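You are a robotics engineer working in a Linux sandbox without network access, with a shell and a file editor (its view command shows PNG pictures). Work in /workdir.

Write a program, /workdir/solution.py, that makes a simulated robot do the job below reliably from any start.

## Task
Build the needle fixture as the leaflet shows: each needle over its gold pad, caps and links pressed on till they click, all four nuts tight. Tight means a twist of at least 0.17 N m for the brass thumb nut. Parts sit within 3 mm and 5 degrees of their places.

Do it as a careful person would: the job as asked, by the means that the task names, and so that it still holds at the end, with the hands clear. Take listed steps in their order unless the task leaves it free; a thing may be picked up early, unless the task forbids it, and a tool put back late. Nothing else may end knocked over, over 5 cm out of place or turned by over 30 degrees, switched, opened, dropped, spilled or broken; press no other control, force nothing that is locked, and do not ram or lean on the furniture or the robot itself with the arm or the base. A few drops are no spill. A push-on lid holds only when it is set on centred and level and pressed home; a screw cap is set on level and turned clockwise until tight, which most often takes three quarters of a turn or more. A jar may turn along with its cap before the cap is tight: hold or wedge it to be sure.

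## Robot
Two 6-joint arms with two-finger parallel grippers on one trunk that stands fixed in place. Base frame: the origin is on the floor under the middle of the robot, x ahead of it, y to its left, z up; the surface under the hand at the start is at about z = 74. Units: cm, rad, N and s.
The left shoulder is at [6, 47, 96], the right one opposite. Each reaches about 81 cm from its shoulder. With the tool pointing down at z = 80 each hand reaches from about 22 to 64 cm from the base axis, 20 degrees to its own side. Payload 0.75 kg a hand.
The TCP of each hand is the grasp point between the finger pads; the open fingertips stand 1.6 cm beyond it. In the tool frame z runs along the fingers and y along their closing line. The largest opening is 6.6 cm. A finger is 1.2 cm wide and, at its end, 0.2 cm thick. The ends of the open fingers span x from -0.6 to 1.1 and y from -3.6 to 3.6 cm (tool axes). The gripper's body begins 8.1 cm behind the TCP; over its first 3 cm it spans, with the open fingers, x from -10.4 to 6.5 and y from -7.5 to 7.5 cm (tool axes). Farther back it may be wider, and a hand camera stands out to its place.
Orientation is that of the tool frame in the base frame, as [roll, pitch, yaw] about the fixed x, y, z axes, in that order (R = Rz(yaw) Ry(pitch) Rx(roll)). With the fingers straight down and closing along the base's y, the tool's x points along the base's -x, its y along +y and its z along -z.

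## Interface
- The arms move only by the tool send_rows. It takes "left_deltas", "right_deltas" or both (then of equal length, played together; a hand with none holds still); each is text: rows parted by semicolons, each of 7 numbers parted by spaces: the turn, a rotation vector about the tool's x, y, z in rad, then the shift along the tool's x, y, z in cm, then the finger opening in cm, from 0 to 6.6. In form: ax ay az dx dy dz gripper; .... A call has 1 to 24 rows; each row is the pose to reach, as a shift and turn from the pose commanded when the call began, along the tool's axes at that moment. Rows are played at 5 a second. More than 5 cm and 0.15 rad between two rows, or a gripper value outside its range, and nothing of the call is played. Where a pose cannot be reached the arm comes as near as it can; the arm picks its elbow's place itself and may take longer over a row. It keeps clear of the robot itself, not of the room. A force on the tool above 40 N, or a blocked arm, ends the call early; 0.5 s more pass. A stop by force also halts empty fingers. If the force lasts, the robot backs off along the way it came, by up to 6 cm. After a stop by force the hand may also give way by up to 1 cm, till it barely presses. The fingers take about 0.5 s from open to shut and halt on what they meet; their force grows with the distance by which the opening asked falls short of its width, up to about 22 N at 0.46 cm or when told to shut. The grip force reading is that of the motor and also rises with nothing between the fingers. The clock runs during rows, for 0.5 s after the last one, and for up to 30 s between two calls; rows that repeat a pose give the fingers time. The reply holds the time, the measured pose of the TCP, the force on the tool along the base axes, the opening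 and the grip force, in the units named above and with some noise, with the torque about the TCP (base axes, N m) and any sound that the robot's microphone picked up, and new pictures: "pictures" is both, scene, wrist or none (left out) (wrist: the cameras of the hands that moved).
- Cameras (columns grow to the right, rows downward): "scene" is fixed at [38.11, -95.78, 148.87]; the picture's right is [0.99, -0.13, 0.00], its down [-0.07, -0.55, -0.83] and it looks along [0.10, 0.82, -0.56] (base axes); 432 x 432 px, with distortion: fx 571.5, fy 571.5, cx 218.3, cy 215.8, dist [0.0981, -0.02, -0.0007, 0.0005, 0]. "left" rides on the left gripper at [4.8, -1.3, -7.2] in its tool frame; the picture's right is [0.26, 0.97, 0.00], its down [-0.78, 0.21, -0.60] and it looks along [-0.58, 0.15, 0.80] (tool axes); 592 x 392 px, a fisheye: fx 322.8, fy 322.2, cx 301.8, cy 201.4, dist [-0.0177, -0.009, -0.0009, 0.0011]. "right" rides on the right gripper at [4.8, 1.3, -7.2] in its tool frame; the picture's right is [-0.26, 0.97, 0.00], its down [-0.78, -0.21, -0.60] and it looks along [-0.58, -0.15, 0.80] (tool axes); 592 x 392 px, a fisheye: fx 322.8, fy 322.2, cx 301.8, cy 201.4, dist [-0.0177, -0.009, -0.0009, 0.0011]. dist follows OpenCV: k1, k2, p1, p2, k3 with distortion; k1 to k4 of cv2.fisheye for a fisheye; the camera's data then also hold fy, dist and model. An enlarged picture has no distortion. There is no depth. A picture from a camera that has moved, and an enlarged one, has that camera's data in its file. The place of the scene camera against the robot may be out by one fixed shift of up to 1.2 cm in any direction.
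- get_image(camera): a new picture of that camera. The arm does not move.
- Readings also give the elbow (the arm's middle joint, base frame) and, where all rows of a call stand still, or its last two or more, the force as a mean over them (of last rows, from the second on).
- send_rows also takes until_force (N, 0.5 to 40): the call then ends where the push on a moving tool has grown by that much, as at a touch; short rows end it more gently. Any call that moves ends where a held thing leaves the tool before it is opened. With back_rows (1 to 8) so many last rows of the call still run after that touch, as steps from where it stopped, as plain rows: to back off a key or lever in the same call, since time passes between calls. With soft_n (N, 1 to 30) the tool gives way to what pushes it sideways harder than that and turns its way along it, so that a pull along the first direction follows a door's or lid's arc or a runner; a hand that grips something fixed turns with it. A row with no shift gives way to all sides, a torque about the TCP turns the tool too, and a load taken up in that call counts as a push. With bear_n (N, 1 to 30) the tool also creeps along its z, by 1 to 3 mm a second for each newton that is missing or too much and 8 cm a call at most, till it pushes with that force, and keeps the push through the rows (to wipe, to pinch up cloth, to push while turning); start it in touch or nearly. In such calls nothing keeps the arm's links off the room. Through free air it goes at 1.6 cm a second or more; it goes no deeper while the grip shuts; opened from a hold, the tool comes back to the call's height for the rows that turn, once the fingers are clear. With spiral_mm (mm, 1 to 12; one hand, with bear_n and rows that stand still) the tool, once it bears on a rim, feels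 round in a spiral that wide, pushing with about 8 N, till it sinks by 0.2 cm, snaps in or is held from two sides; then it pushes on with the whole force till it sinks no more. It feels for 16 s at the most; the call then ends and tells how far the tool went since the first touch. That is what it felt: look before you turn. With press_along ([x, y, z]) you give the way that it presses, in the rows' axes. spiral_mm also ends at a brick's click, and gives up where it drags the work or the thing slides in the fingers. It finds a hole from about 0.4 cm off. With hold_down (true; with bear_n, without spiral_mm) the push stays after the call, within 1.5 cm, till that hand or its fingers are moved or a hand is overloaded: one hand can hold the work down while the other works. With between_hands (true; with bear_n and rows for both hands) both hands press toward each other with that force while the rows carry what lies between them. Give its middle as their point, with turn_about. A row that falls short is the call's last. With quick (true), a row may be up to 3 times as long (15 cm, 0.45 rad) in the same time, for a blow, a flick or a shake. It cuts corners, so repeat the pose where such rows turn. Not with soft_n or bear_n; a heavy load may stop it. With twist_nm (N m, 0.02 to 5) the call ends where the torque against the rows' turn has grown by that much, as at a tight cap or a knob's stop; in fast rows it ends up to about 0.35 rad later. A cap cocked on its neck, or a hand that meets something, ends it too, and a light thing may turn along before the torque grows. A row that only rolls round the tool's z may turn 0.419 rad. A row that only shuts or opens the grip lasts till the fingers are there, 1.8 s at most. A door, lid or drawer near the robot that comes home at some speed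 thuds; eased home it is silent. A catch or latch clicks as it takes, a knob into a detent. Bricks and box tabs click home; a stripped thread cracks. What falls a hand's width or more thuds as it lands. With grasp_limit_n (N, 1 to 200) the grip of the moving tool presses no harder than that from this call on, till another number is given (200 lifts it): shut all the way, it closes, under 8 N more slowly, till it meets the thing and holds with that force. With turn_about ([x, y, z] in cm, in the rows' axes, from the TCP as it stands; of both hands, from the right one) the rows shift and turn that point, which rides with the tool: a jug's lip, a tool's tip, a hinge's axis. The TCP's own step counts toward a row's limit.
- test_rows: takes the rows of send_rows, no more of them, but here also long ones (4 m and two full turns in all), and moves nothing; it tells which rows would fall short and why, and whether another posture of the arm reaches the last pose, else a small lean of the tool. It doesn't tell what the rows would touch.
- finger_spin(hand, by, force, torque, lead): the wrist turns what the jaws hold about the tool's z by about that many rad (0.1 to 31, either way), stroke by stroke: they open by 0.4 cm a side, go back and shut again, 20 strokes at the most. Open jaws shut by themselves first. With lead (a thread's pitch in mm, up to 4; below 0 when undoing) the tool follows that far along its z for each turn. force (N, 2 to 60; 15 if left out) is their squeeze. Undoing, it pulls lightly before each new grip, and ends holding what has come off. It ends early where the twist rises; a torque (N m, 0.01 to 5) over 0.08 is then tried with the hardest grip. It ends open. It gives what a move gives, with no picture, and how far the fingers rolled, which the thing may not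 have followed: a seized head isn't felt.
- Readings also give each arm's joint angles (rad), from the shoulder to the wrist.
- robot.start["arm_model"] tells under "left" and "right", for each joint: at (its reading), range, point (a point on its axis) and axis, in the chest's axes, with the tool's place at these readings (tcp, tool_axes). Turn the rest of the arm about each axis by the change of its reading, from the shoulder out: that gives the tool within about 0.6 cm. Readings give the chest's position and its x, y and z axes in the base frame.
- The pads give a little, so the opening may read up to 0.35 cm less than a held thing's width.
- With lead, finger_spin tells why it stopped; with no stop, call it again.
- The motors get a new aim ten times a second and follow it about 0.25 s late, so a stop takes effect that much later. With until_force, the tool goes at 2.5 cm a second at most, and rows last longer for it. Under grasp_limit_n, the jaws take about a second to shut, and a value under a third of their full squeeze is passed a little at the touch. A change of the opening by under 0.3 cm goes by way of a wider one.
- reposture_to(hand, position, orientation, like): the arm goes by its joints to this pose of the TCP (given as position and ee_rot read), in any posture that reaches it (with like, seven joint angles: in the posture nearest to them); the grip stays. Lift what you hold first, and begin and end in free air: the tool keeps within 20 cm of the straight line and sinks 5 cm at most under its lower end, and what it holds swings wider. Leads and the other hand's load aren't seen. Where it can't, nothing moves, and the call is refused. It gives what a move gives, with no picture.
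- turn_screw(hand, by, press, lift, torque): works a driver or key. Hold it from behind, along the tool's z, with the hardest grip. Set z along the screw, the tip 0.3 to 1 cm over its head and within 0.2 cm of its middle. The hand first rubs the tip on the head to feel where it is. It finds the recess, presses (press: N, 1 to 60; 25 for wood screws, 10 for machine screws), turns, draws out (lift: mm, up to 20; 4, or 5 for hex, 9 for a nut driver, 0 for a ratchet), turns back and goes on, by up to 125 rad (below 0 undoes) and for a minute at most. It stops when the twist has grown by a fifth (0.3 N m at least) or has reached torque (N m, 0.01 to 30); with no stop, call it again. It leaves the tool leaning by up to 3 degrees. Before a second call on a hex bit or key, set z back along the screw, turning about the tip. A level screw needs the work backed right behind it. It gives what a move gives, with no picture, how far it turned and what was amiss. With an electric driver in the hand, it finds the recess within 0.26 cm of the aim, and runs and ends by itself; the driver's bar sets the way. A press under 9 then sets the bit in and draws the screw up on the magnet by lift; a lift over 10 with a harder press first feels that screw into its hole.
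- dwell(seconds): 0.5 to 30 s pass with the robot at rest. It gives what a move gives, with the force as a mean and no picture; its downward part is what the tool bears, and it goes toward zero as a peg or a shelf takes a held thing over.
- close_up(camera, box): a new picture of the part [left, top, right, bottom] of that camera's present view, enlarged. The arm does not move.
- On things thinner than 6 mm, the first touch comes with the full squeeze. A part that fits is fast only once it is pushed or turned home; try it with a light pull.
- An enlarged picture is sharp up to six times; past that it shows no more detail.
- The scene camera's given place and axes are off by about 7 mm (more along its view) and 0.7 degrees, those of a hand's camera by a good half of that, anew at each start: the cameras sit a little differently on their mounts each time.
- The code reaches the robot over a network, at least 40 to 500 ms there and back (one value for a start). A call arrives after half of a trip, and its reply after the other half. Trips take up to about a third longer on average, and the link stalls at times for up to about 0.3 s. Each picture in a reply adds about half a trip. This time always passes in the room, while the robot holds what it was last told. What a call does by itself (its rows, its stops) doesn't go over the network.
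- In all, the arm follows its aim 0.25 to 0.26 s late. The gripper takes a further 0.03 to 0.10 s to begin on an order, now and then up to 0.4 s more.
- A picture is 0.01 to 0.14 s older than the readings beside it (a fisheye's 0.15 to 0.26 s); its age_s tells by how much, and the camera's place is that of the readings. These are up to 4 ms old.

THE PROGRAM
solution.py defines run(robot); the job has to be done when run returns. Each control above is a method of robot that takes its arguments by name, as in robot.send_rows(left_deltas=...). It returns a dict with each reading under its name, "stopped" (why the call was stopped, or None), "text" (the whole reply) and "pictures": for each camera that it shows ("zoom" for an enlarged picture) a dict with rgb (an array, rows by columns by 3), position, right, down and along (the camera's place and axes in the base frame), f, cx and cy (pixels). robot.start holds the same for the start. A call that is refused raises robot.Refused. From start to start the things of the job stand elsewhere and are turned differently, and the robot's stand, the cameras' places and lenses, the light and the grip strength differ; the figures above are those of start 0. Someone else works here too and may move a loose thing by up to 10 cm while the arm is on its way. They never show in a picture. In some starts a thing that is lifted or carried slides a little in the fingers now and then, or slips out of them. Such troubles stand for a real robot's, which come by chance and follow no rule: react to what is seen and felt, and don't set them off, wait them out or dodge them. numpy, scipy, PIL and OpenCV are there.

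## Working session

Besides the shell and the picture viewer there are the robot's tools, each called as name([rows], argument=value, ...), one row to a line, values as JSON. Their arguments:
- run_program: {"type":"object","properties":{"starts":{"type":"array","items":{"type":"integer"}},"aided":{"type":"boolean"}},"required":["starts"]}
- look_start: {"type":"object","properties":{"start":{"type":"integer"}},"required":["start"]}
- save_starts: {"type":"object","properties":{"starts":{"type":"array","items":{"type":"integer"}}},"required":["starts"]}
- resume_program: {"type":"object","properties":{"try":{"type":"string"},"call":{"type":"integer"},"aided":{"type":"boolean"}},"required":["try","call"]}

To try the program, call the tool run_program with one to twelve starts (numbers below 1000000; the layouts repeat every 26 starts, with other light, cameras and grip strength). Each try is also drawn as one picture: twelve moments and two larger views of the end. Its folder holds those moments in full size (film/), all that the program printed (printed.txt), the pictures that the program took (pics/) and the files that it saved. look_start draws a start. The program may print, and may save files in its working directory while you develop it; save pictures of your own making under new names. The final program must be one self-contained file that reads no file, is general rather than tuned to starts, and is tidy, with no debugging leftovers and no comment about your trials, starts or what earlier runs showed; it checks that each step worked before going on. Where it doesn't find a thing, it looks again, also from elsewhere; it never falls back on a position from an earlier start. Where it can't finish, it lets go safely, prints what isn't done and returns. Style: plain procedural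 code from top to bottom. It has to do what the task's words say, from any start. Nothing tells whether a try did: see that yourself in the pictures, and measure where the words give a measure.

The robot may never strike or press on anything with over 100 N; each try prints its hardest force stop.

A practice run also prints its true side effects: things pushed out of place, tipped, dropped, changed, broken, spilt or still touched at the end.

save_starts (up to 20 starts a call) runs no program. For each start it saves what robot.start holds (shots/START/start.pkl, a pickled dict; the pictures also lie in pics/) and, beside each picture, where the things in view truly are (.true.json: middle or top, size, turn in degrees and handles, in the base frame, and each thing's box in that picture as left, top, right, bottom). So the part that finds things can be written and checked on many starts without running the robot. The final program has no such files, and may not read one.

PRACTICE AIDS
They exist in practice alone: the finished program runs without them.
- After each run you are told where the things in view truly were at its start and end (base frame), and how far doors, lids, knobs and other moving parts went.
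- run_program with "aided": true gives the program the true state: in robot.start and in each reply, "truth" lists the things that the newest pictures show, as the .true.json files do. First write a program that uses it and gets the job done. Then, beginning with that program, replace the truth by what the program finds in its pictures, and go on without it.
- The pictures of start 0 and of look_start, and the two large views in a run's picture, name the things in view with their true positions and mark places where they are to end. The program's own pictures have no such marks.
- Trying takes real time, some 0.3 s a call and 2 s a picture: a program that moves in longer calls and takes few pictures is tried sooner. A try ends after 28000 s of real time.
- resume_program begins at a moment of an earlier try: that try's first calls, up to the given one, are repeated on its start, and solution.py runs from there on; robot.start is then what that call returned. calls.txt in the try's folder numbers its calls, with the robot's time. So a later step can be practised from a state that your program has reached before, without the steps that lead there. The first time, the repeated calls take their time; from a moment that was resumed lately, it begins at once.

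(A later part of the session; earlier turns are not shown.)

run_program(starts=[59,69,39,45,27,30,26,31,35,36,37,40], aided=true)

```text
start 59: the program ran to its end; ended at 1868 s after 835 calls; force stops 0; side effects: none; picture: runs/025_start59/film.png
truly, at the start (base frame, cm): fixture base middle [55.5, -1.5, 76.5], turned -90.0 degrees; board nest middle [41.9, -1.2, 74.6], turned -92.0 degrees; red test board middle [39.8, -13.8, 74.8], turned 161.0 degrees; steel pillar middle [32.2, -19.7, 75.2], turned 161.0 degrees; red needle arm middle [64.6, 26.3, 74.5], turned -168.0 degrees; steel pillar middle [34.3, -2.7, 75.2], turned 156.0 degrees; yellow needle arm middle [48.2, 24.4, 74.5], turned -79.0 degrees; steel pillar middle [59.5, -22.3, 75.2], turned 77.0 degrees; green needle arm middle [46.5, 4.4, 74.6], turned 95.0 degrees; steel pillar middle [51.7, -23.5, 75.2], turned 172.0 degrees; black needle arm middle [52.2, 16.3, 75.9], turned 0.0 degrees; white retaining cap middle [35.0, 4.3, 74.8], turned 25.0 degrees; white retaining cap middle [37.5, -27.5, 74.8], turned -10.0 degrees; brass thumb nut middle [70.6, -23.2, 75.0], turned 35.0 degrees; brass thumb nut middle [65.2, -16.3, 75.0], turned -112.0 degrees; brass thumb nut middle [44.0, -28.6, 75.0], turned 45.0 degrees
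truly, at the end (base frame, cm): fixture base middle [41.7, -13.7, 76.5], turned -111.0 degrees; board nest middle [38.9, -12.6, 75.7], turned -111.0 degrees; red test board middle [39.0, -12.6, 76.9], turned -111.0 degrees; steel pillar middle [49.1, -8.8, 76.3], turned 37.0 degrees; red needle arm middle [45.6, -9.5, 77.3], turned -79.0 degrees; steel pillar middle [45.6, -17.8, 76.3], turned 148.0 degrees; yellow needle arm middle [44.4, -12.8, 77.3], turned -99.0 degrees; steel pillar middle [43.9, -22.2, 76.3], turned -105.0 degrees; green needle arm middle [43.0, -16.1, 77.3], turned -122.0 degrees; steel pillar middle [47.4, -13.3, 76.3], turned 180.0 degrees; black needle arm middle [41.7, -19.3, 77.3], turned -143.0 degrees; white retaining cap middle [36.8, -17.8, 77.2], turned 139.0 degrees; white retaining cap middle [40.9, -7.4, 77.2], turned 13.0 degrees; brass thumb nut middle [43.9, -22.3, 79.4], turned 55.0 degrees; brass thumb nut middle [45.6, -17.8, 79.4], turned -68.0 degrees; brass thumb nut middle [47.4, -13.3, 79.4], turned 49.0 degrees
The fixture is built.
troubles 0 cpu 283 wall 3365 MB 226

start 69: the program ran to its end; ended at 2210 s after 946 calls; force stops 1, the hardest at 40 N; side effects: none; picture: runs/025_start69/film.png
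truly, at the start (base frame, cm): fixture base middle [50.5, -16.5, 76.5], turned -90.0 degrees; board nest middle [32.7, -38.2, 74.6], turned -142.0 degrees; red test board middle [32.3, -25.2, 74.8], turned -95.0 degrees; steel pillar middle [61.2, -11.1, 75.2], turned 3.0 degrees; red needle arm middle [55.0, 7.8, 74.5], turned -85.0 degrees; steel pillar middle [46.8, -40.7, 75.2], turned -167.0 degrees; yellow needle arm middle [37.9, -11.1, 74.5], turned -78.0 degrees; steel pillar middle [28.8, -10.2, 75.2], turned -93.0 degrees; green needle arm middle [55.8, 0.6, 75.9], turned -1.0 degrees; steel pillar middle [55.3, -29.6, 75.2], turned -99.0 degrees; black needle arm middle [48.8, -0.7, 75.1], turned 172.0 degrees; white retaining cap middle [47.3, -33.4, 74.8], turned -19.0 degrees; white retaining cap middle [33.5, -5.6, 74.8], turned -83.0 degrees; brass thumb nut middle [30.1, -14.7, 75.0], turned -169.0 degrees; brass thumb nut middle [36.2, -16.1, 75.0], turned 134.0 degrees; brass thumb nut middle [55.2, -38.5, 75.0], turned 80.0 degrees
truly, at the end (base frame, cm): fixture base middle [46.2, -19.6, 76.5], turned -102.0 degrees; board nest middle [43.3, -19.0, 75.7], turned -102.0 degrees; red test board middle [43.3, -19.0, 76.9], turned -102.0 degrees; steel pillar middle [49.8, -27.7, 76.3], turned 169.0 degrees; red needle arm middle [49.4, -14.9, 77.3], turned -69.0 degrees; steel pillar middle [51.8, -18.3, 76.3], turned -15.0 degrees; yellow needle arm middle [48.7, -18.4, 77.3], turned -89.0 degrees; steel pillar middle [50.7, -23.1, 76.3], turned 100.0 degrees; green needle arm middle [48.0, -21.8, 77.3], turned -114.0 degrees; steel pillar middle [52.8, -13.6, 76.3], turned -76.0 degrees; black needle arm middle [48.8, -0.7, 75.1],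 turned 172.0 degrees; white retaining cap middle [42.1, -24.5, 77.2], turned -45.0 degrees; white retaining cap middle [44.4, -13.5, 77.2], turned -45.0 degrees; brass thumb nut middle [30.1, -14.7, 75.0], turned -169.0 degrees; brass thumb nut middle [36.2, -16.1, 75.0], turned 134.0 degrees; brass thumb nut middle [55.2, -38.5, 75.0], turned 80.0 degrees
Not done: black arm, nut, nut, nut, nut
troubles 23 cpu 1005 wall 3996 MB 219

start 39: the program ran to its end; ended at 1334 s after 532 calls; force stops 34, the hardest at 42 N; side effects: none; picture: runs/025_start39/film.png
truly, at the start (base frame, cm): fixture base middle [55.5, 8.5, 76.5], turned -90.0 degrees; board nest middle [41.5, 13.7, 74.6], turned -87.0 degrees; red test board middle [35.3, -1.0, 74.8], turned -14.0 degrees; steel pillar middle [59.6, -13.3, 75.2], turned 126.0 degrees; red needle arm middle [48.5, 31.9, 75.9], turned -176.0 degrees; steel pillar middle [53.5, -7.1, 75.2], turned -77.0 degrees; yellow needle arm middle [41.2, 18.8, 75.1], turned 115.0 degrees; steel pillar middle [57.5, -9.2, 75.2], turned -64.0 degrees; green needle arm middle [57.7, 28.3, 75.8], turned -127.0 degrees; steel pillar middle [42.4, -2.4, 75.2], turned -88.0 degrees; black needle arm middle [71.9, 36.0, 74.5], turned 173.0 degrees; white retaining cap middle [33.1, 11.3, 74.8], turned -68.0 degrees; white retaining cap middle [33.8, -17.2, 74.8], turned -179.0 degrees; brass thumb nut middle [43.7, -11.5, 75.0], turned 157.0 degrees; brass thumb nut middle [49.3, -11.4, 75.0], turned 176.0 degrees; brass thumb nut middle [33.2, -7.4, 75.0], turned 98.0 degrees
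truly, at the end (base frame, cm): fixture base middle [55.5, 8.5, 76.5], turned -90.0 degrees; board nest middle [52.5, 8.5, 75.7], turned -90.0 degrees; red test board middle [52.6, 8.4, 76.9], turned -90.0 degrees; steel pillar middle [59.6, -13.3, 75.2], turned 126.0 degrees; red needle arm middle [48.5, 31.9, 75.9], turned -176.0 degrees; steel pillar middle [38.7, -29.6, 75.2], turned -119.0 degrees; yellow needle arm middle [34.4, 7.9, 74.5], turned 127.0 degrees; steel pillar middle [56.5, -7.3, 74.7], turned 35.0 degrees; green needle arm middle [57.7, 28.3, 75.8], turned -127.0 degrees; steel pillar middle [31.9, -21.7, 75.2], turned 179.0 degrees; black needle arm middle [71.9, 36.0, 74.5], turned 173.0 degrees; white retaining cap middle [33.1, 11.3, 74.8], turned -68.0 degrees; white retaining cap middle [52.1, -18.5, 74.8], turned 104.0 degrees; brass thumb nut middle [49.8, -30.1, 75.0], turned -3.0 degrees; brass thumb nut middle [43.9, -29.7, 75.0], turned 60.0 degrees; brass thumb nut middle [41.6, -24.4, 75.0], turned -150.0 degrees
Not done: cap, cap, red link, black link, pillar, pillar, pillar, pillar, red arm, yellow arm, green arm, black arm, nut, nut, nut, nut
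troubles 38 cpu 451 wall 2429 MB 217

start 45: the program ran to its end; ended at 1456 s after 673 calls; force stops 0; side effects: none; picture: runs/025_start45/film.png
truly, at the start (base frame, cm): fixture base middle [55.5, -1.5, 76.5], turned -90.0 degrees; board nest middle [41.5, 3.7, 74.6], turned -87.0 degrees; red test board middle [41.7, -8.9, 74.8], turned -88.0 degrees; steel pillar middle [33.1, -23.2, 75.2], turned 133.0 degrees; red needle arm middle [59.8, 15.9, 75.8], turned -124.0 degrees; steel pillar middle [61.6, -21.3, 75.2], turned 122.0 degrees; yellow needle arm middle [37.9, 5.0, 75.1], turned -16.0 degrees; steel pillar middle [58.0, -14.8, 75.2], turned -58.0 degrees; green needle arm middle [73.3, 24.7, 74.5], turned -108.0 degrees; steel pillar middle [62.2, -15.7, 75.2], turned -172.0 degrees; black needle arm middle [52.2, 16.3, 75.9], turned 0.0 degrees; white retaining cap middle [40.9, -20.6, 74.8], turned 109.0 degrees; white retaining cap middle [32.9, -2.1, 74.8], turned -98.0 degrees; brass thumb nut middle [34.7, -15.4, 75.0], turned 73.0 degrees; brass thumb nut middle [48.2, -17.8, 75.0], turned -123.0 degrees; brass thumb nut middle [41.1, -27.8, 75.0], turned -64.0 degrees
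truly, at the end (base frame, cm): fixture base middle [41.7, -13.0, 76.5], turned -113.0 degrees; board nest middle [39.0, -11.8, 75.7], turned -113.0 degrees; red test board middle [39.0, -11.8, 76.9], turned -113.0 degrees; red needle arm middle [59.8, 15.9, 75.8], turned -124.0 degrees; steel pillar middle [62.7, -19.8, 74.7], turned 140.0 degrees; yellow needle arm middle [51.5, -26.2, 74.5], turned 137.0 degrees; steel pillar middle [49.3, -8.4, 76.3], turned -168.0 degrees; green needle arm middle [73.3, 24.7, 74.5], turned -108.0 degrees; steel pillar middle [45.5, -17.3, 76.3], turned -16.0 degrees; black needle arm middle [52.2, 16.3, 75.9], turned 0.0 degrees; white retaining cap middle [41.1, -6.7, 77.2], turned -155.0 degrees; white retaining cap middle [36.8, -17.0, 77.2], turned -137.0 degrees; brass thumb nut middle [32.5, -29.6, 75.0], turned 7.0 degrees; brass thumb nut middle [45.9, -29.0, 75.0], turned -59.0 degrees; brass thumb nut middle [41.1, -27.8, 75.0], turned -64.0 degrees; brass thumb nut middle [57.6, -21.2, 75.0], turned 86.0 degrees
Not done: pillar, red arm, yellow arm, green arm, black arm, nut, nut, nut, nut
troubles 17 cpu 383 wall 2595 MB 219

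start 27: the program ran to its end; ended at 2563 s after 1000 calls; force stops 0; side effects: none; picture: runs/025_start27/film.png
truly, at the start (base frame, cm): fixture base middle [55.5, 8.5, 76.5], turned -90.0 degrees; board nest middle [40.9, 13.8, 74.6], turned -91.0 degrees; red test board middle [43.2, 0.3, 74.8], turned -86.0 degrees; steel pillar middle [60.7, -5.7, 75.2], turned 3.0 degrees; red needle arm middle [55.8, 26.0, 75.9], turned 3.0 degrees; steel pillar middle [45.5, -6.8, 75.2], turned 34.0 degrees; yellow needle arm middle [44.1, 35.6, 74.5], turned -81.0 degrees; steel pillar middle [60.3, -11.8, 75.2], turned 142.0 degrees; green needle arm middle [61.5, 27.6, 75.9], turned 0.0 degrees; steel pillar middle [39.7, -17.0, 75.2], turned 1.0 degrees; black needle arm middle [40.3, 16.9, 75.1], turned -54.0 degrees; white retaining cap middle [35.3, 1.1, 74.8], turned 21.0 degrees; white retaining cap middle [33.1, 35.4, 74.8], turned 65.0 degrees; brass thumb nut middle [33.9, -4.9, 75.0], turned 155.0 degrees; brass thumb nut middle [65.2, -15.1, 75.0], turned -69.0 degrees; brass thumb nut middle [55.4, -6.4, 75.0], turned -82.0 degrees
truly, at the end (base frame, cm): fixture base middle [38.1, -10.2, 76.5], turned -101.0 degrees; board nest middle [35.2, -9.7, 75.7], turned -101.0 degrees; red test board middle [35.3, -9.6, 76.9], turned -101.0 degrees; steel pillar middle [44.6, -4.1, 76.3], turned 9.0 degrees; red needle arm middle [41.2, -5.5, 77.3], turned -68.0 degrees; steel pillar middle [42.8, -13.6, 76.3], turned 39.0 degrees; yellow needle arm middle [40.6, -8.9, 77.3], turned -88.0 degrees; steel pillar middle [42.0, -18.2, 76.3], turned -27.0 degrees; green needle arm middle [40.0, -12.4, 77.3], turned -113.0 degrees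; steel pillar middle [43.7, -8.8, 76.3], turned 15.0 degrees; black needle arm middle [39.3, -15.8, 77.3], turned -133.0 degrees; white retaining cap middle [34.1, -15.2, 77.2], turned 54.0 degrees; white retaining cap middle [36.2, -4.2, 77.2], turned -142.0 degrees; brass thumb nut middle [42.8, -13.6, 79.4], turned 123.0 degrees; brass thumb nut middle [41.9, -18.3, 79.4], turned -7.0 degrees; brass thumb nut middle [43.7, -8.8, 79.4], turned -63.0 degrees
The fixture is built.
troubles 1 cpu 305 wall 4007 MB 223

start 30: the program ran to its end; ended at 2069 s after 883 calls; force stops 0; side effects: none; picture: runs/025_start30/film.png
truly, at the start (base frame, cm): fixture base middle [55.5, -1.5, 76.5], turned -90.0 degrees; board nest middle [41.5, 3.7, 74.6], turned -87.0 degrees; red test board middle [41.0, -9.0, 74.8], turned -94.0 degrees; steel pillar middle [32.2, 8.5, 75.2], turned -148.0 degrees; red needle arm middle [57.1, 16.8, 75.9], turned -49.0 degrees; steel pillar middle [46.5, -16.2, 75.2], turned 48.0 degrees; yellow needle arm middle [42.6, 8.9, 75.0], turned -28.0 degrees; steel pillar middle [31.0, -15.5, 75.2], turned 2.0 degrees; green needle arm middle [59.9, 25.3, 74.5], turned -179.0 degrees; steel pillar middle [63.2, -24.6, 75.2], turned -156.0 degrees; black needle arm middle [63.8, 19.5, 76.1], turned 175.0 degrees; white retaining cap middle [33.6, -6.7, 74.8], turned -108.0 degrees; white retaining cap middle [34.2, -26.5, 74.8], turned -6.0 degrees; brass thumb nut middle [39.5, -25.3, 75.0], turned -156.0 degrees; brass thumb nut middle [51.5, -25.0, 75.0], turned 9.0 degrees; brass thumb nut middle [41.9, -18.9, 75.0], turned -84.0 degrees
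truly, at the end (base frame, cm): fixture base middle [41.3, -13.5, 76.5], turned -105.0 degrees; board nest middle [38.4, -12.7, 75.7], turned -105.0 degrees; red test board middle [38.5, -12.7, 76.9], turned -105.0 degrees; steel pillar middle [45.7, -17.1, 76.3], turned -49.0 degrees; red needle arm middle [44.8, -9.0, 77.3], turned -73.0 degrees; steel pillar middle [48.2, -7.9, 76.3], turned 57.0 degrees; yellow needle arm middle [43.9, -12.4, 77.3], turned -93.0 degrees; steel pillar middle [47.0, -12.6, 76.3], turned -132.0 degrees; green needle arm middle [43.0, -15.8, 77.3], turned -117.0 degrees; steel pillar middle [44.5, -21.8, 76.3], turned 42.0 degrees; black needle arm middle [42.0, -19.1, 77.3], turned -137.0 degrees; white retaining cap middle [36.9, -18.2, 77.2], turned -110.0 degrees; brass thumb nut middle [46.9, -12.6, 79.4], turned -102.0 degrees; brass thumb nut middle [45.7, -17.2, 79.4], turned 69.0 degrees; brass thumb nut middle [48.2, -7.9, 79.4], turned -23.0 degrees; brass thumb nut middle [44.5, -21.8, 79.4], turned 50.0 degrees
The fixture is built.
troubles 0 cpu 261 wall 3632 MB 215

start 26: the program ran to its end; ended at 1841 s after 816 calls; force stops 0; side effects: none; picture: runs/025_start26/film.png
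truly, at the start (base frame, cm): fixture base middle [55.5, -1.5, 76.5], turned -90.0 degrees; board nest middle [40.9, 4.7, 74.6], turned -87.0 degrees; red test board middle [40.1, -11.9, 74.8], turned -126.0 degrees; steel pillar middle [41.7, -26.0, 75.2], turned -49.0 degrees; red needle arm middle [57.5, 15.7, 75.9], turned -1.0 degrees; steel pillar middle [33.0, -15.9, 75.2], turned 176.0 degrees; yellow needle arm middle [51.3, 14.7, 75.9], turned -168.0 degrees; steel pillar middle [47.5, -27.9, 75.2], turned -116.0 degrees; green needle arm middle [64.0, 19.3, 75.9], turned -169.0 degrees; steel pillar middle [55.3, -17.3, 75.2], turned 155.0 degrees; black needle arm middle [33.3, 7.7, 74.5], turned -18.0 degrees; white retaining cap middle [33.0, -2.4, 74.8], turned -99.0 degrees; white retaining cap middle [50.0, -17.4, 74.8], turned -72.0 degrees; brass thumb nut middle [59.6, -24.0, 75.0], turned -5.0 degrees; brass thumb nut middle [39.8, -21.0, 75.0], turned -9.0 degrees; brass thumb nut middle [32.5, -20.9, 75.0], turned 22.0 degrees
truly, at the end (base frame, cm): fixture base middle [43.1, -15.6, 76.5], turned -97.0 degrees; board nest middle [40.2, -15.2, 75.7], turned -97.0 degrees; red test board middle [40.2, -15.1, 76.9], turned -97.0 degrees; steel pillar middle [48.6, -13.8, 76.3], turned 7.0 degrees; red needle arm middle [45.8, -10.7, 77.3], turned -65.0 degrees; steel pillar middle [49.2, -9.1, 76.3], turned -167.0 degrees; yellow needle arm middle [45.5, -14.1, 77.3], turned -86.0 degrees; steel pillar middle [47.9, -18.6, 76.3], turned -108.0 degrees; green needle arm middle [45.1, -17.6, 77.3], turned -109.0 degrees; steel pillar middle [47.3, -23.4, 76.3], turned -94.0 degrees; black needle arm middle [44.6, -21.1, 77.3], turned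 -130.0 degrees; white retaining cap middle [40.8, -9.6, 77.2], turned 148.0 degrees; white retaining cap middle [39.4, -20.7, 77.2], turned -109.0 degrees; brass thumb nut middle [47.3, -23.4, 79.4], turned 136.0 degrees; brass thumb nut middle [48.5, -13.9, 79.4], turned 27.0 degrees; brass thumb nut middle [47.9, -18.6, 79.4], turned 51.0 degrees
The fixture is built.
troubles 0 cpu 253 wall 3371 MB 219

start 31: the program ran to its end; ended at 2090 s after 1025 calls; force stops 0; side effects: none; picture: runs/025_start31/film.png
truly, at the start (base frame, cm): fixture base middle [55.5, -1.5, 76.5], turned -90.0 degrees; board nest middle [37.3, 5.7, 74.6], turned -92.0 degrees; red test board middle [38.2, -7.8, 74.8], turned -95.0 degrees; steel pillar middle [59.3, -17.5, 75.2], turned 12.0 degrees; red needle arm middle [43.6, 25.4, 74.5], turned 80.0 degrees; steel pillar middle [47.2, -17.4, 75.2], turned -87.0 degrees; yellow needle arm middle [47.6, 16.8, 75.9], turned 0.0 degrees; steel pillar middle [43.4, -23.3, 75.2], turned -162.0 degrees; green needle arm middle [62.2, 19.1, 75.9], turned -52.0 degrees; steel pillar middle [39.1, -22.5, 75.2], turned -25.0 degrees; black needle arm middle [55.3, 20.8, 75.9], turned -4.0 degrees; white retaining cap middle [52.9, -18.4, 74.8], turned 86.0 degrees; white retaining cap middle [33.7, -19.3, 74.8], turned 0.0 degrees; brass thumb nut middle [55.5, -23.5, 75.0], turned 95.0 degrees; brass thumb nut middle [67.4, -15.6, 75.0], turned 82.0 degrees; brass thumb nut middle [64.6, -20.5, 75.0], turned 72.0 degrees
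truly, at the end (base frame, cm): fixture base middle [41.1, -13.1, 76.5], turned -115.0 degrees; board nest middle [38.4, -11.8, 75.7], turned -115.0 degrees; red test board middle [38.5, -11.8, 76.9], turned -115.0 degrees; steel pillar middle [42.8, -21.7, 76.3], turned 109.0 degrees; red needle arm middle [45.3, -9.1, 77.3], turned -82.0 degrees; steel pillar middle [44.8, -17.4, 76.3], turned -129.0 degrees; yellow needle arm middle [43.8, -12.4, 77.3], turned -102.0 degrees; steel pillar middle [46.8, -13.0, 76.3], turned -155.0 degrees; green needle arm middle [42.4, -15.6, 77.3], turned -126.0 degrees; steel pillar middle [48.8, -8.6, 76.3], turned -167.0 degrees; black needle arm middle [40.9, -18.8, 77.3], turned -146.0 degrees; white retaining cap middle [36.0, -16.9, 77.2], turned 45.0 degrees; brass thumb nut middle [48.8, -8.7, 79.4], turned 132.0 degrees; brass thumb nut middle [42.8, -21.8, 79.4], turned 131.0 degrees; brass thumb nut middle [44.8, -17.4, 79.4], turned 112.0 degrees; brass thumb nut middle [46.8, -13.0, 79.4], turned 129.0 degrees
The fixture is built.
troubles 0 cpu 275 wall 3710 MB 218

start 35: the program ran to its end; ended at 2248 s after 975 calls; force stops 0; side effects: none; picture: runs/025_start35/film.png
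truly, at the start (base frame, cm): fixture base middle [55.5, 8.5, 76.5], turned -90.0 degrees; board nest middle [39.5, 15.7, 74.6], turned -97.0 degrees; red test board middle [42.9, 1.9, 74.8], turned -95.0 degrees; steel pillar middle [59.6, -10.8, 75.2], turned -71.0 degrees; red needle arm middle [52.9, 34.2, 74.5], turned -83.0 degrees; steel pillar middle [31.3, 12.9, 75.2], turned 99.0 degrees; yellow needle arm middle [64.9, 34.4, 74.5], turned 2.0 degrees; steel pillar middle [44.8, -7.0, 75.2], turned 12.0 degrees; green needle arm middle [58.7, 22.9, 75.2], turned 131.0 degrees; steel pillar middle [65.0, -4.4, 75.2], turned -87.0 degrees; black needle arm middle [52.2, 26.3, 75.9], turned 0.0 degrees; white retaining cap middle [32.5, 20.9, 74.8], turned 2.0 degrees; white retaining cap middle [34.3, -5.9, 74.8], turned -162.0 degrees; brass thumb nut middle [54.0, -8.1, 75.0], turned -163.0 degrees; brass thumb nut middle [36.6, -12.2, 75.0], turned -19.0 degrees; brass thumb nut middle [40.5, -16.8, 75.0], turned 3.0 degrees
truly, at the end (base frame, cm): fixture base middle [38.5, -5.0, 76.5], turned -83.0 degrees; board nest middle [35.5, -5.3, 75.7], turned 97.0 degrees; red test board middle [35.5, -5.2, 76.9], turned -83.0 degrees; steel pillar middle [44.0, -6.8, 76.3], turned 58.0 degrees; red needle arm middle [40.0, 0.5, 77.3], turned -51.0 degrees; steel pillar middle [43.3, -2.0, 76.3], turned 121.0 degrees; yellow needle arm middle [40.4, -2.9, 77.3], turned -71.0 degrees; steel pillar middle [42.8, 2.8, 76.3], turned -137.0 degrees; green needle arm middle [40.9, -6.5, 77.3], turned -94.0 degrees; steel pillar middle [44.5, -11.5, 76.3], turned -107.0 degrees; black needle arm middle [41.3, -9.9, 77.3], turned -115.0 degrees; white retaining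 cap middle [34.9, 0.2, 77.2], turned -141.0 degrees; white retaining cap middle [36.2, -10.9, 77.2], turned -141.0 degrees; brass thumb nut middle [43.4, -2.0, 79.4], turned 5.0 degrees; brass thumb nut middle [44.5, -11.5, 79.4], turned 75.0 degrees; brass thumb nut middle [43.9, -6.7, 79.4], turned 2.0 degrees
The fixture is built.
troubles 2 cpu 282 wall 3872 MB 212

start 36: the program ran to its end; ended at 1825 s after 858 calls; force stops 0; side effects: none; picture: runs/025_start36/film.png
truly, at the start (base frame, cm): fixture base middle [55.5, -1.5, 76.5], turned -90.0 degrees; board nest middle [41.4, 3.6, 74.6], turned -91.0 degrees; red test board middle [42.2, -10.0, 74.8], turned -80.0 degrees; steel pillar middle [30.5, -18.4, 75.2], turned 81.0 degrees; red needle arm middle [55.4, 19.6, 75.9], turned 179.0 degrees; steel pillar middle [38.9, -26.9, 75.2], turned 159.0 degrees; yellow needle arm middle [47.6, 16.8, 75.9], turned 0.0 degrees; steel pillar middle [56.0, -22.3, 75.2], turned -57.0 degrees; green needle arm middle [61.7, 21.9, 75.6], turned 125.0 degrees; steel pillar middle [50.9, -17.1, 75.2], turned -136.0 degrees; black needle arm middle [51.3, 18.9, 75.9], turned -175.0 degrees; white retaining cap middle [35.0, 0.5, 74.8], turned -90.0 degrees; white retaining cap middle [31.8, 6.0, 74.8], turned -115.0 degrees; brass thumb nut middle [34.8, -5.7, 75.0], turned -3.0 degrees; brass thumb nut middle [61.1, -19.4, 75.0], turned 42.0 degrees; brass thumb nut middle [39.6, -21.3, 75.0], turned -21.0 degrees
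truly, at the end (base frame, cm): fixture base middle [42.3, -14.9, 76.5], turned -104.0 degrees; board nest middle [39.4, -14.1, 75.7], turned -104.0 degrees; red test board middle [39.5, -14.1, 76.9], turned -104.0 degrees; steel pillar middle [48.0, -13.8, 76.3], turned -2.0 degrees; red needle arm middle [45.8, -10.3, 77.3], turned -72.0 degrees; yellow needle arm middle [44.9, -13.7, 77.3], turned -92.0 degrees; steel pillar middle [45.6, -23.1, 76.3], turned -118.0 degrees; green needle arm middle [44.0, -17.1, 77.3], turned -116.0 degrees; steel pillar middle [46.7, -18.5, 76.3], turned -133.0 degrees; black needle arm middle [43.1, -20.4, 77.3], turned -137.0 degrees; white retaining cap middle [40.8, -8.7, 77.2], turned -151.0 degrees; white retaining cap middle [38.0, -19.5, 77.2], turned -175.0 degrees; brass thumb nut middle [47.9, -13.8, 79.4], turned 48.0 degrees; brass thumb nut middle [45.6, -23.1, 79.4], turned 109.0 degrees; brass thumb nut middle [46.8, -18.5, 79.4], turned 43.0 degrees; red supply link middle [38.3, -5.7, 76.8], turned 76.0 degrees
The fixture is built.
troubles 2 cpu 251 wall 3243 MB 218

start 37: the program ran to its end; ended at 2024 s after 889 calls; force stops 0; side effects: none; picture: runs/025_start37/film.png
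truly, at the start (base frame, cm): fixture base middle [55.5, 3.5, 76.5], turned -90.0 degrees; board nest middle [41.5, 8.7, 74.6], turned -87.0 degrees; red test board middle [41.7, -4.0, 74.8], turned -87.0 degrees; steel pillar middle [55.6, -19.7, 75.2], turned 10.0 degrees; red needle arm middle [48.5, 20.7, 75.9], turned -26.0 degrees; steel pillar middle [32.6, -12.6, 75.2], turned 136.0 degrees; yellow needle arm middle [43.3, 30.2, 74.5], turned -82.0 degrees; steel pillar middle [47.1, -20.3, 75.2], turned 72.0 degrees; green needle arm middle [62.8, 19.3, 75.9], turned -28.0 degrees; steel pillar middle [66.2, -11.0, 75.2], turned -12.0 degrees; black needle arm middle [35.3, 8.1, 74.5], turned -165.0 degrees; white retaining cap middle [37.6, -19.1, 74.8], turned -72.0 degrees; white retaining cap middle [30.6, 7.4, 74.8], turned 84.0 degrees; brass thumb nut middle [33.8, -6.9, 75.0], turned -179.0 degrees; brass thumb nut middle [48.0, -14.7, 75.0], turned -74.0 degrees; brass thumb nut middle [60.9, -11.3, 75.0], turned -160.0 degrees
truly, at the end (base frame, cm): fixture base middle [39.2, -11.9, 76.5], turned -105.0 degrees; board nest middle [36.3, -11.1, 75.7], turned -105.0 degrees; red test board middle [36.4, -11.1, 76.9], turned -105.0 degrees; steel pillar middle [44.8, -10.9, 76.3], turned 65.0 degrees; red needle arm middle [42.5, -7.4, 77.3], turned -72.0 degrees; steel pillar middle [43.5, -15.5, 76.3], turned -59.0 degrees; yellow needle arm middle [41.7, -10.8, 77.3], turned -92.0 degrees; steel pillar middle [46.0, -6.2, 76.3], turned 158.0 degrees; green needle arm middle [40.8, -14.1, 77.3], turned -117.0 degrees; steel pillar middle [42.4, -20.1, 76.3], turned -134.0 degrees; black needle arm middle [39.8, -17.5, 77.3], turned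 -136.0 degrees; white retaining cap middle [37.7, -5.7, 77.2], turned -87.0 degrees; white retaining cap middle [34.8, -16.6, 77.2], turned 54.0 degrees; brass thumb nut middle [43.6, -15.5, 79.4], turned -119.0 degrees; brass thumb nut middle [46.0, -6.2, 79.4], turned -15.0 degrees; brass thumb nut middle [44.8, -10.9, 79.4], turned 173.0 degrees
The fixture is built.
troubles 3 cpu 291 wall 3515 MB 219

start 40: the program ran to its end; ended at 1854 s after 881 calls; force stops 0; side effects: none; picture: runs/025_start40/film.png
truly, at the start (base frame, cm): fixture base middle [55.5, -1.5, 76.5], turned -90.0 degrees; board nest middle [41.5, 3.7, 74.6], turned -87.0 degrees; red test board middle [40.5, -14.2, 74.8], turned -97.0 degrees; steel pillar middle [54.3, -17.5, 75.2], turned 88.0 degrees; red needle arm middle [56.8, 16.3, 75.9], turned 0.0 degrees; steel pillar middle [37.2, -29.2, 75.2], turned -48.0 degrees; yellow needle arm middle [39.2, -1.3, 75.1], turned 13.0 degrees; steel pillar middle [48.8, -17.4, 75.2], turned -80.0 degrees; green needle arm middle [64.8, 25.3, 74.5], turned 168.0 degrees; steel pillar middle [68.7, -17.6, 75.2], turned 170.0 degrees; black needle arm middle [51.0, 18.0, 75.9], turned 144.0 degrees; white retaining cap middle [33.3, 3.6, 74.8], turned 29.0 degrees; white retaining cap middle [35.2, 11.2, 74.8], turned 89.0 degrees; brass thumb nut middle [44.2, -24.9, 75.0], turned 130.0 degrees; brass thumb nut middle [31.9, -2.7, 75.0], turned -167.0 degrees; brass thumb nut middle [33.3, -18.0, 75.0], turned -26.0 degrees
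truly, at the end (base frame, cm): fixture base middle [44.1, -16.5, 76.5], turned -98.0 degrees; board nest middle [41.2, -16.0, 75.7], turned -98.0 degrees; red test board middle [41.3, -16.0, 76.9], turned -98.0 degrees; steel pillar middle [50.3, -10.0, 76.3], turned 96.0 degrees; red needle arm middle [47.0, -11.6, 77.3], turned -65.0 degrees; steel pillar middle [49.0, -19.5, 76.3], turned -58.0 degrees; yellow needle arm middle [46.6, -15.0, 77.3], turned -86.0 degrees; steel pillar middle [49.6, -14.9, 76.3], turned -124.0 degrees; green needle arm middle [46.1, -18.5, 77.3], turned -109.0 degrees; steel pillar middle [48.4, -24.3, 76.3], turned -16.0 degrees; black needle arm middle [45.5, -22.0, 77.3], turned -130.0 degrees; white retaining cap middle [41.9, -10.5, 77.2], turned -160.0 degrees; white retaining cap middle [40.4, -21.6, 77.2], turned 127.0 degrees; brass thumb nut middle [50.3, -10.1, 79.4], turned -157.0 degrees; brass thumb nut middle [49.6, -14.8, 79.4], turned -173.0 degrees; brass thumb nut middle [49.0, -19.6, 79.4], turned 4.0 degrees
The fixture is built.
troubles 2 cpu 259 wall 3340 MB 219
```

```bash
cd /workdir/dev; cat n.sh; grep -n "TROUBLE\|FITTED\|STOPPED" ../runs/025_start39/notes.txt | cut -c1-160 | head -70
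```

```text
#!/bin/bash
# n.sh run/start from to [filter-out]
awk -v a=$2 -v b=$3 '$1>=a && $1<=b' /workdir/runs/${1/\//_start}/notes.txt | grep -v -E "${4:-^$}" | sed -E 's/^ *([0-9]+) +[0-9]+/\1/; s/  +/ /g; s/\[ /[/g; s/ \]/]/g; s/stopped in row//; s/\(the readings.*//; s/; the commanded pose.*//' | cut -c1-${W:-150}
115: 137  692 FITTED nest True
134: 159  753 FITTED board True
187: 233 1124 TROUBLE stopped in row 6 (right hand): the held thing left the tool; the commanded pose is now the measured one 
204: 263 1257 TROUBLE the pillar slipped out 
213: 285 1333 TROUBLE stopped in row 6 (right hand): the held thing left the tool; the commanded pose is now the measured one 
236: 325 1494 TROUBLE no way to move the pillar 
243: 339 1558 TROUBLE stopped in row 10 (right hand): the force on the tool passed its limit at 41 N (the readings are from after the stop); the commanded pose 
248: 345 1585 TROUBLE stopped in row 10 (right hand): the force on the tool passed its limit at 40 N (the readings are from after the stop); the commanded pose 
253: 350 1609 TROUBLE stopped in row 4 (right hand): the force on the tool passed its limit at 40 N (the readings are from after the stop); the commanded pose i
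258: 356 1632 TROUBLE stopped in row 11 (right hand): the force on the tool passed its limit at 40 N (the readings are from after the stop); the commanded pose 
263: 361 1652 TROUBLE stopped in row 4 (right hand): the force on the tool passed its limit at 40 N (the readings are from after the stop); the commanded pose i
268: 367 1678 TROUBLE stopped in row 10 (right hand): the force on the tool passed its limit at 40 N (the readings are from after the stop); the commanded pose 
273: 373 1702 TROUBLE stopped in row 7 (right hand): the force on the tool passed its limit at 40 N (the readings are from after the stop); the commanded pose i
278: 379 1731 TROUBLE stopped in row 10 (right hand): the force on the tool passed its limit at 41 N (the readings are from after the stop); the commanded pose 
283: 384 1752 TROUBLE stopped in row 4 (right hand): the force on the tool passed its limit at 40 N (the readings are from after the stop); the commanded pose i
288: 390 1777 TROUBLE stopped in row 10 (right hand): the force on the tool passed its limit at 40 N (the readings are from after the stop); the commanded pose 
293: 396 1805 TROUBLE stopped in row 10 (right hand): the force on the tool passed its limit at 40 N (the readings are from after the stop); the commanded pose 
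298: 402 1828 TROUBLE stopped in row 10 (right hand): the force on the tool passed its limit at 40 N (the readings are from after the stop); the commanded pose 
303: 407 1852 TROUBLE stopped in row 4 (right hand): the force on the tool passed its limit at 40 N (the readings are from after the stop); the commanded pose i
308: 413 1879 TROUBLE stopped in row 10 (right hand): the force on the tool passed its limit at 41 N (the readings are from after the stop); the commanded pose 
313: 419 1904 TROUBLE stopped in row 10 (right hand): the force on the tool passed its limit at 40 N (the readings are from after the stop); the commanded pose 
318: 424 1927 TROUBLE stopped in row 4 (right hand): the force on the tool passed its limit at 40 N (the readings are from after the stop); the commanded pose i
323: 430 1953 TROUBLE stopped in row 10 (right hand): the force on the tool passed its limit at 40 N (the readings are from after the stop); the commanded pose 
328: 436 1979 TROUBLE stopped in row 9 (right hand): the force on the tool passed its limit at 40 N (the readings are from after the stop); the commanded pose i
333: 442 2007 TROUBLE stopped in row 10 (right hand): the force on the tool passed its limit at 40 N (the readings are from after the stop); the commanded pose 
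338: 448 2035 TROUBLE stopped in row 10 (right hand): the force on the tool passed its limit at 40 N (the readings are from after the stop); the commanded pose 
343: 453 2062 TROUBLE stopped in row 4 (right hand): the force on the tool passed its limit at 40 N (the readings are from after the stop); the commanded pose i
348: 459 2093 TROUBLE stopped in row 9 (right hand): the force on the tool passed its limit at 40 N (the readings are from after the stop); the commanded pose i
353: 465 2127 TROUBLE stopped in row 10 (right hand): the force on the tool passed its limit at 42 N (the readings are from after the stop); the commanded pose 
358: 470 2152 TROUBLE stopped in row 4 (right hand): the force on the tool passed its limit at 40 N (the readings are from after the stop); the commanded pose i
363: 476 2181 TROUBLE stopped in row 11 (right hand): the force on the tool passed its limit at 42 N (the readings are from after the stop); the commanded pose 
368: 482 2211 TROUBLE stopped in row 10 (right hand): the force on the tool passed its limit at 40 N (the readings are from after the stop); the commanded pose 
373: 488 2237 TROUBLE stopped in row 10 (right hand): the force on the tool passed its limit at 40 N (the readings are from after the stop); the commanded pose 
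378: 494 2263 TROUBLE stopped in row 9 (right hand): the force on the tool passed its limit at 40 N (the readings are from after the stop); the commanded pose i
383: 500 2291 TROUBLE stopped in row 10 (right hand): the force on the tool passed its limit at 40 N (the readings are from after the stop); the commanded pose 
388: 506 2319 TROUBLE stopped in row 10 (right hand): the force on the tool passed its limit at 41 N (the readings are from after the stop); the commanded pose 
393: 511 2341 TROUBLE stopped in row 4 (right hand): the force on the tool passed its limit at 40 N (the readings are from after the stop); the commanded pose i
398: 517 2371 TROUBLE stopped in row 10 (right hand): the force on the tool passed its limit at 40 N (the readings are from after the stop); the commanded pose 
403: 523 2397 TROUBLE stopped in row 10 (right hand): the force on the tool passed its limit at 41 N (the readings are from after the stop); the commanded pose 
408: 529 2422 TROUBLE stopped in row 10 (right hand): the force on the tool passed its limit at 40 N (the readings are from after the stop); the commanded pose 
```

```bash
cd /workdir/dev; grep -n "TROUBLE\|FITTED\|STOPPED" ../runs/025_start45/notes.txt | cut -c1-160 | head -70; echo; grep -n "TROUBLE\|FITTED\|STOPPED" ../runs/025_start69/notes.txt | cut -c1-160 | head -70
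```

```text
116: 140  697 TROUBLE the fingers didn't get hold of the nest 
136: 164  769 FITTED nest True
167: 198  861 FITTED board True
246: 315 1403 FITTED cap True
263: 334 1444 FITTED cap True
281: 356 1492 FITTED red link True
320: 399 1611 FITTED black link True
366: 449 1742 FITTED pillar True
384: 469 1797 FITTED pillar True
390: 476 1818 TROUBLE stopped in row 6 (right hand): the held thing left the tool; the commanded pose is now the measured one 
417: 518 1937 FITTED pillar True
420: 518 1939 TROUBLE no way to move the pillar 
425: 528 1985 TROUBLE no way to move the pillar 
430: 538 2037 TROUBLE no way to move the pillar 
435: 548 2086 TROUBLE no way to move the pillar 
440: 558 2135 TROUBLE no way to move the pillar 
445: 568 2181 TROUBLE no way to move the pillar 
450: 578 2223 TROUBLE no way to move the pillar 
455: 588 2265 TROUBLE no way to move the pillar 
460: 598 2308 TROUBLE no way to move the pillar 
466: 612 2361 TROUBLE no way to move the pillar 
471: 622 2400 TROUBLE no way to move the pillar 
476: 632 2440 TROUBLE no way to move the pillar 
481: 642 2478 TROUBLE no way to move the pillar 
486: 652 2516 TROUBLE no way to move the pillar 
491: 662 2555 TROUBLE no way to move the pillar 

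359: 249 1256 TROUBLE the fingers didn't get hold of the nest 
363: 252 1267 TROUBLE the nest doesn't lie as it did 
383: 283 1352 FITTED nest True
400: 302 1401 FITTED board True
455: 381 1660 FITTED cap True
474: 403 1706 FITTED cap True
484: 416 1740 TROUBLE something lies where the red link was to go 
523: 466 1869 FITTED red link True
543: 491 1936 FITTED black link True
568: 520 2020 FITTED pillar True
586: 542 2092 FITTED pillar True
604: 564 2169 FITTED pillar True
624: 589 2241 FITTED pillar True
656: 634 2371 FITTED red arm True
676: 654 2430 FITTED yellow arm True
706: 692 2538 FITTED green arm True
711: 694 2551 TROUBLE the black arm doesn't lie as it did 
841: 712 2672 TROUBLE the fingers didn't get hold of the black arm 
848: 720 2691 TROUBLE the fingers didn't get hold of the black arm 
1021: 736 2832 TROUBLE the black arm doesn't lie as it did 
1151: 747 2930 TROUBLE stopped in row 21 (right hand): the force on the tool passed its limit at 40 N (the readings are from after the stop); the commanded pose
1158: 757 2952 TROUBLE the fingers didn't get hold of the black arm 
1165: 765 2970 TROUBLE the fingers didn't get hold of the black arm 
1278: 783 3081 TROUBLE the fingers didn't get hold of the black arm 
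1283: 786 3095 TROUBLE the black arm doesn't lie as it did 
1420: 798 3196 TROUBLE the black arm doesn't lie as it did 
1656: 816 3323 TROUBLE the fingers didn't get hold of the black arm 
1661: 819 3335 TROUBLE the black arm doesn't lie as it did 
1804: 837 3447 TROUBLE the fingers didn't get hold of the black arm 
1809: 840 3460 TROUBLE the black arm doesn't lie as it did 
2169: 878 3705 TROUBLE the fingers didn't get hold of the black arm 
2176: 887 3724 TROUBLE the fingers didn't get hold of the black arm 
2384: 909 3849 TROUBLE the fingers didn't get hold of the black arm 
2391: 918 3868 TROUBLE the fingers didn't get hold of the black arm 
2548: 936 3973 TROUBLE the fingers didn't get hold of the black arm 
2555: 945 3993 TROUBLE the fingers didn't get hold of the black arm 
```

```bash
cd /workdir/dev; W=170 ./n.sh 025/39 0 352 "settle|sink to|wiggled|dots|in hand" | tail -130
```

```text
116 direct nest 3.7
116 take nest left [41.6 13. 74.6] lean 9 x 0.0 w 5.66 span 5.66 cost 0.0
118 seen #56 0.83 [0.03 -0.08 -0.01] [-0. 0. -0.1]
121 at grip [0.08 -0.06 -0.05]
122 shut 5.64 of 5.66
129 off [0. 0.02 2.58]
137 check #59 0.74 [-0.01 -0.04 0.] [-0. -0. 0.3] truth [-3. 0. 0.6]
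137 FITTED nest True
137 direct board 0.8
137 take board left [35.2 -1.7 74.8] lean 9 x 0.0 w 1.47 span 1.47 cost 0.0
139 seen #60 0.93 [0. 0. 0.] [0. 0. 0.3]
142 at grip [0.1 0.08 0.09]
143 shut 1.38 of 1.47
153 off [-0.1 0.03 0.39]
159 check #63 0.92 [0.08 0.02 -0.01] [-0. 0. -0.2] truth [-2.9 -0.1 1.8]
159 FITTED board True
159 drag plan 18.8 right 26 [38.3 -10.3] -10 ['cap', 'pillar', 'pillar', 'pillar', 'nut', 'nut', 'nut', 'black link', 'yellow arm']
159 relay cost 2.4
159 take yellow arm left [35.1 4.4 74.5] lean 1 x 0.0 w 1.79 span 1.79 cost 0.0
161 seen #64 0.91 [0.15 0. 0.01] [0. -0.1 -0.6]
161 blotch 0.07 up 0.96
164 at grip [-0.06 0. -0.12]
165 shut 1.79 of 1.79
166 put yellow arm [32. 5.6 74.1] lean 9 cost 2.3
170 down [0.01 -0. 0.]
172 drag plan 17.8 right 26 [38.3 -10.3] -10 ['cap', 'pillar', 'pillar', 'pillar', 'nut', 'nut', 'nut', 'black link']
172 relay cost 1.2
172 take black link right [43.5 1.3 75.5] lean 17 x 0.0 w 1.08 span 1.08 cost 0.0
177 seen #66 0.64 [0.01 0.15 0.] [-0. -0. -0.1]
180 at grip [0.07 -0.03 0.08]
181 shut 1.01 of 1.08
182 put black link [33. -30.8 74.] lean 0 cost 1.0
185 down [-0.13 -0.14 -0.05]
187 drag plan 16.8 right 26 [38.3 -10.3] -10 ['cap', 'pillar', 'pillar', 'pillar', 'nut', 'nut', 'nut']
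187 relay cost 1.5
187 take cap right [33.5 -17.8 74.8] lean 0 x 0.0 w 1.57 span 1.57 cost 0.0
189 seen #68 0.82 [0.04 0.08 -0.] [-0. -0. -0.]
192 at grip [0. 0.1 0.03]
193 shut 1.47 of 1.57
194 put cap [51.5 -19.5 74.] lean 0 cost 1.8
197 down [-0.11 -0. -0.12]
199 drag plan 15.8 right 26 [38.3 -10.3] -10 ['pillar', 'pillar', 'pillar', 'nut', 'nut', 'nut']
199 relay cost 1.6
199 take nut right [43.5 -12.3 74.9] lean 0 x 0.0 w 2.38 span 2.38 cost 0.0
201 seen #70 0.82 [-0.04 0.08 -0.] [-0. 0. -0.]
204 at grip [0.06 0.06 -0.03]
205 shut 2.26 of 2.38
206 put nut [49.2 -31. 74.] lean 0 cost 1.7
210 down [-0. 0.01 0.03]
212 drag plan 14.8 right 26 [38.3 -10.3] -10 ['pillar', 'pillar', 'pillar', 'nut', 'nut']
212 relay cost 1.6
212 take nut right [49.1 -12.3 74.9] lean 0 x 0.0 w 2.38 span 2.38 cost 0.0
214 seen #72 0.80 [-0.09 -0.02 -0.] [0. 0. -0.]
217 at grip [-0.13 0.14 -0.21]
218 shut 2.25 of 2.38
219 put nut [43.2 -30.5 74.] lean 0 cost 2.0
223 down [-0.13 -0.02 -0.03]
225 drag plan 13.8 right 26 [38.3 -10.3] -10 ['pillar', 'pillar', 'pillar', 'nut']
225 relay cost 1.9
225 take nut right [33.1 -7.9 74.9] lean 0 x 0.0 w 2.38 span 2.38 cost 0.0
228 seen #74 0.80 [-0.02 0.07 -0.] [0. 0. 0.]
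231 at grip [-0.01 -0.02 -0.11]
232 shut 2.27 of 2.38
233 TROUBLE  6 (right hand): the held thing left the tool
234 search nut 2
242 drag plan 13.8 right 26 [38.3 -10.3] -10 ['pillar', 'pillar', 'pillar', 'nut']
242 relay cost 2.0
242 take nut right [33.2 -7.8 74.9] lean 0 x 0.0 w 2.38 span 2.38 cost 0.0
244 seen #79 0.76 [-0.13 0.01 -0.] [0. 0. 0.]
247 at grip [-0.05 -0.08 0.11]
248 shut 2.28 of 2.38
249 put nut [41.2 -25.2 74.] lean 0 cost 2.2
253 down [0.19 0.01 0.05]
255 drag plan 12.8 right 26 [38.3 -10.3] -10 ['pillar', 'pillar', 'pillar']
255 relay cost 2.5
255 take pillar right [53.3 -8.1 75.2] lean 17 x 0.0 w 1.58 span 1.58 cost 0.0
258 seen #81 0.89 [-0.08 0.12 -0.] [0. -0. 0.]
261 at grip [0.11 -0.02 -0.11]
262 shut 1.47 of 1.58
263 TROUBLE the pillar slipped out 
265 search pillar 2
277 inspect pillar 0.48 -> 0.60 odds 0.68 [51.8 -9.7 74.8] lean 90
277 drag plan 12.8 right 26 [38.3 -10.3] -10 ['pillar', 'pillar', 'pillar']
277 relay cost 2.6
277 take pillar right [57.3 -10.4 75.2] lean 17 x 0.0 w 1.58 span 1.58 cost 0.0
280 seen #88 0.90 [0.01 0.2 -0.] [0. -0. -0.]
283 at grip [-0.06 0.03 0.25]
284 shut 1.48 of 1.58
285 TROUBLE  6 (right hand): the held thing left the tool
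286 search pillar 2
299 inspect pillar 0.45 -> 0.54 odds 0.62 [56.4 -8.2 74.8] lean 90
299 drag plan 12.8 right 26 [38.3 -10.3] -10 ['pillar', 'pillar', 'pillar']
299 relay cost 2.0
299 take pillar right [42.3 -3.2 75.2] lean 0 x 0.0 w 1.58 span 1.58 cost 0.0
301 seen #95 0.72 [-0.03 0.11 -0.] [-0. 0. 0.]
304 at grip [0.11 -0.12 -0.29]
305 shut 1.47 of 1.58
306 put pillar [31.2 -22.5 74.] lean 0 cost 2.0
309 down [-0.16 -0.13 -0.24]
311 drag plan 11.8 right 26 [38.3 -10.3] -10 ['pillar', 'pillar']
311 relay cost 10.5
311 take pillar right [51.8 -9.7 74.8] lean 38 x 0.0 w 1.58 span 1.58 cost 5.0
314 seen #97 0.48 [-0.07 0.05 0.] [-0. 0. -0.]
317 at grip [-0.14 -0.1 -0.1]
318 shut 1.40 of 1.58
319 put pillar [38. -30.5 74.] lean 0 cost 4.0
323 down [-0.24 0.03 -0.1]
325 drag plan 10.8 right 26 [38.3 -10.3] -10 ['pillar']
325 relay cost inf
325 TROUBLE no way to move the pillar 
325 search pillar 2
335 inspect pillar 0.49 -> 0.58 odds 0.66 [56.4 -8.2 74.8] lean 90
335 drag plan 10.8 right 26 [38.3 -10.3] -10 ['pillar']
335 relay cost 75.4
335 take pillar right [56.4 -8.2 74.8] lean 47 x 0.0 w 1.58 span 1.58 cost 14.8
337 seen #105 0.65 [-0.14 -0.14 -0.] [0. 0. 0.]
339 TROUBLE  10 (right hand): the force on the tool passed its limit at 41 N 
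339 drag plan 10.8 right 26 [38.3 -10.3] -10 ['pillar']
339 relay cost 80.1
339 take pillar right [56.3 -8.4 74.8] lean 47 x 0.0 w 1.58 span 1.58 cost 14.8
343 seen #106 0.65 [-0.04 0.02 -0.] [0. 0. -0.1]
345 TROUBLE  10 (right hand): the force on the tool passed its limit at 40 N 
345 drag plan 10.8 right 26 [38.3 -10.3] -10 ['pillar']
345 relay cost 84.9
345 take pillar right [56.2 -8.4 74.8] lean 47 x 0.0 w 1.58 span 1.58 cost 14.8
349 seen #107 0.64 [0.01 -0.01 -0.] [0. 0. 0.]
350 TROUBLE  4 (right hand): the force on the tool passed its limit at 40 N 
350 drag plan 10.8 right 26 [38.3 -10.3] -10 ['pillar']
350 relay cost 89.5
350 take pillar right [56.3 -8.4 74.8] lean 47 x 0.0 w 1.58 span 1.58 cost 14.8
```

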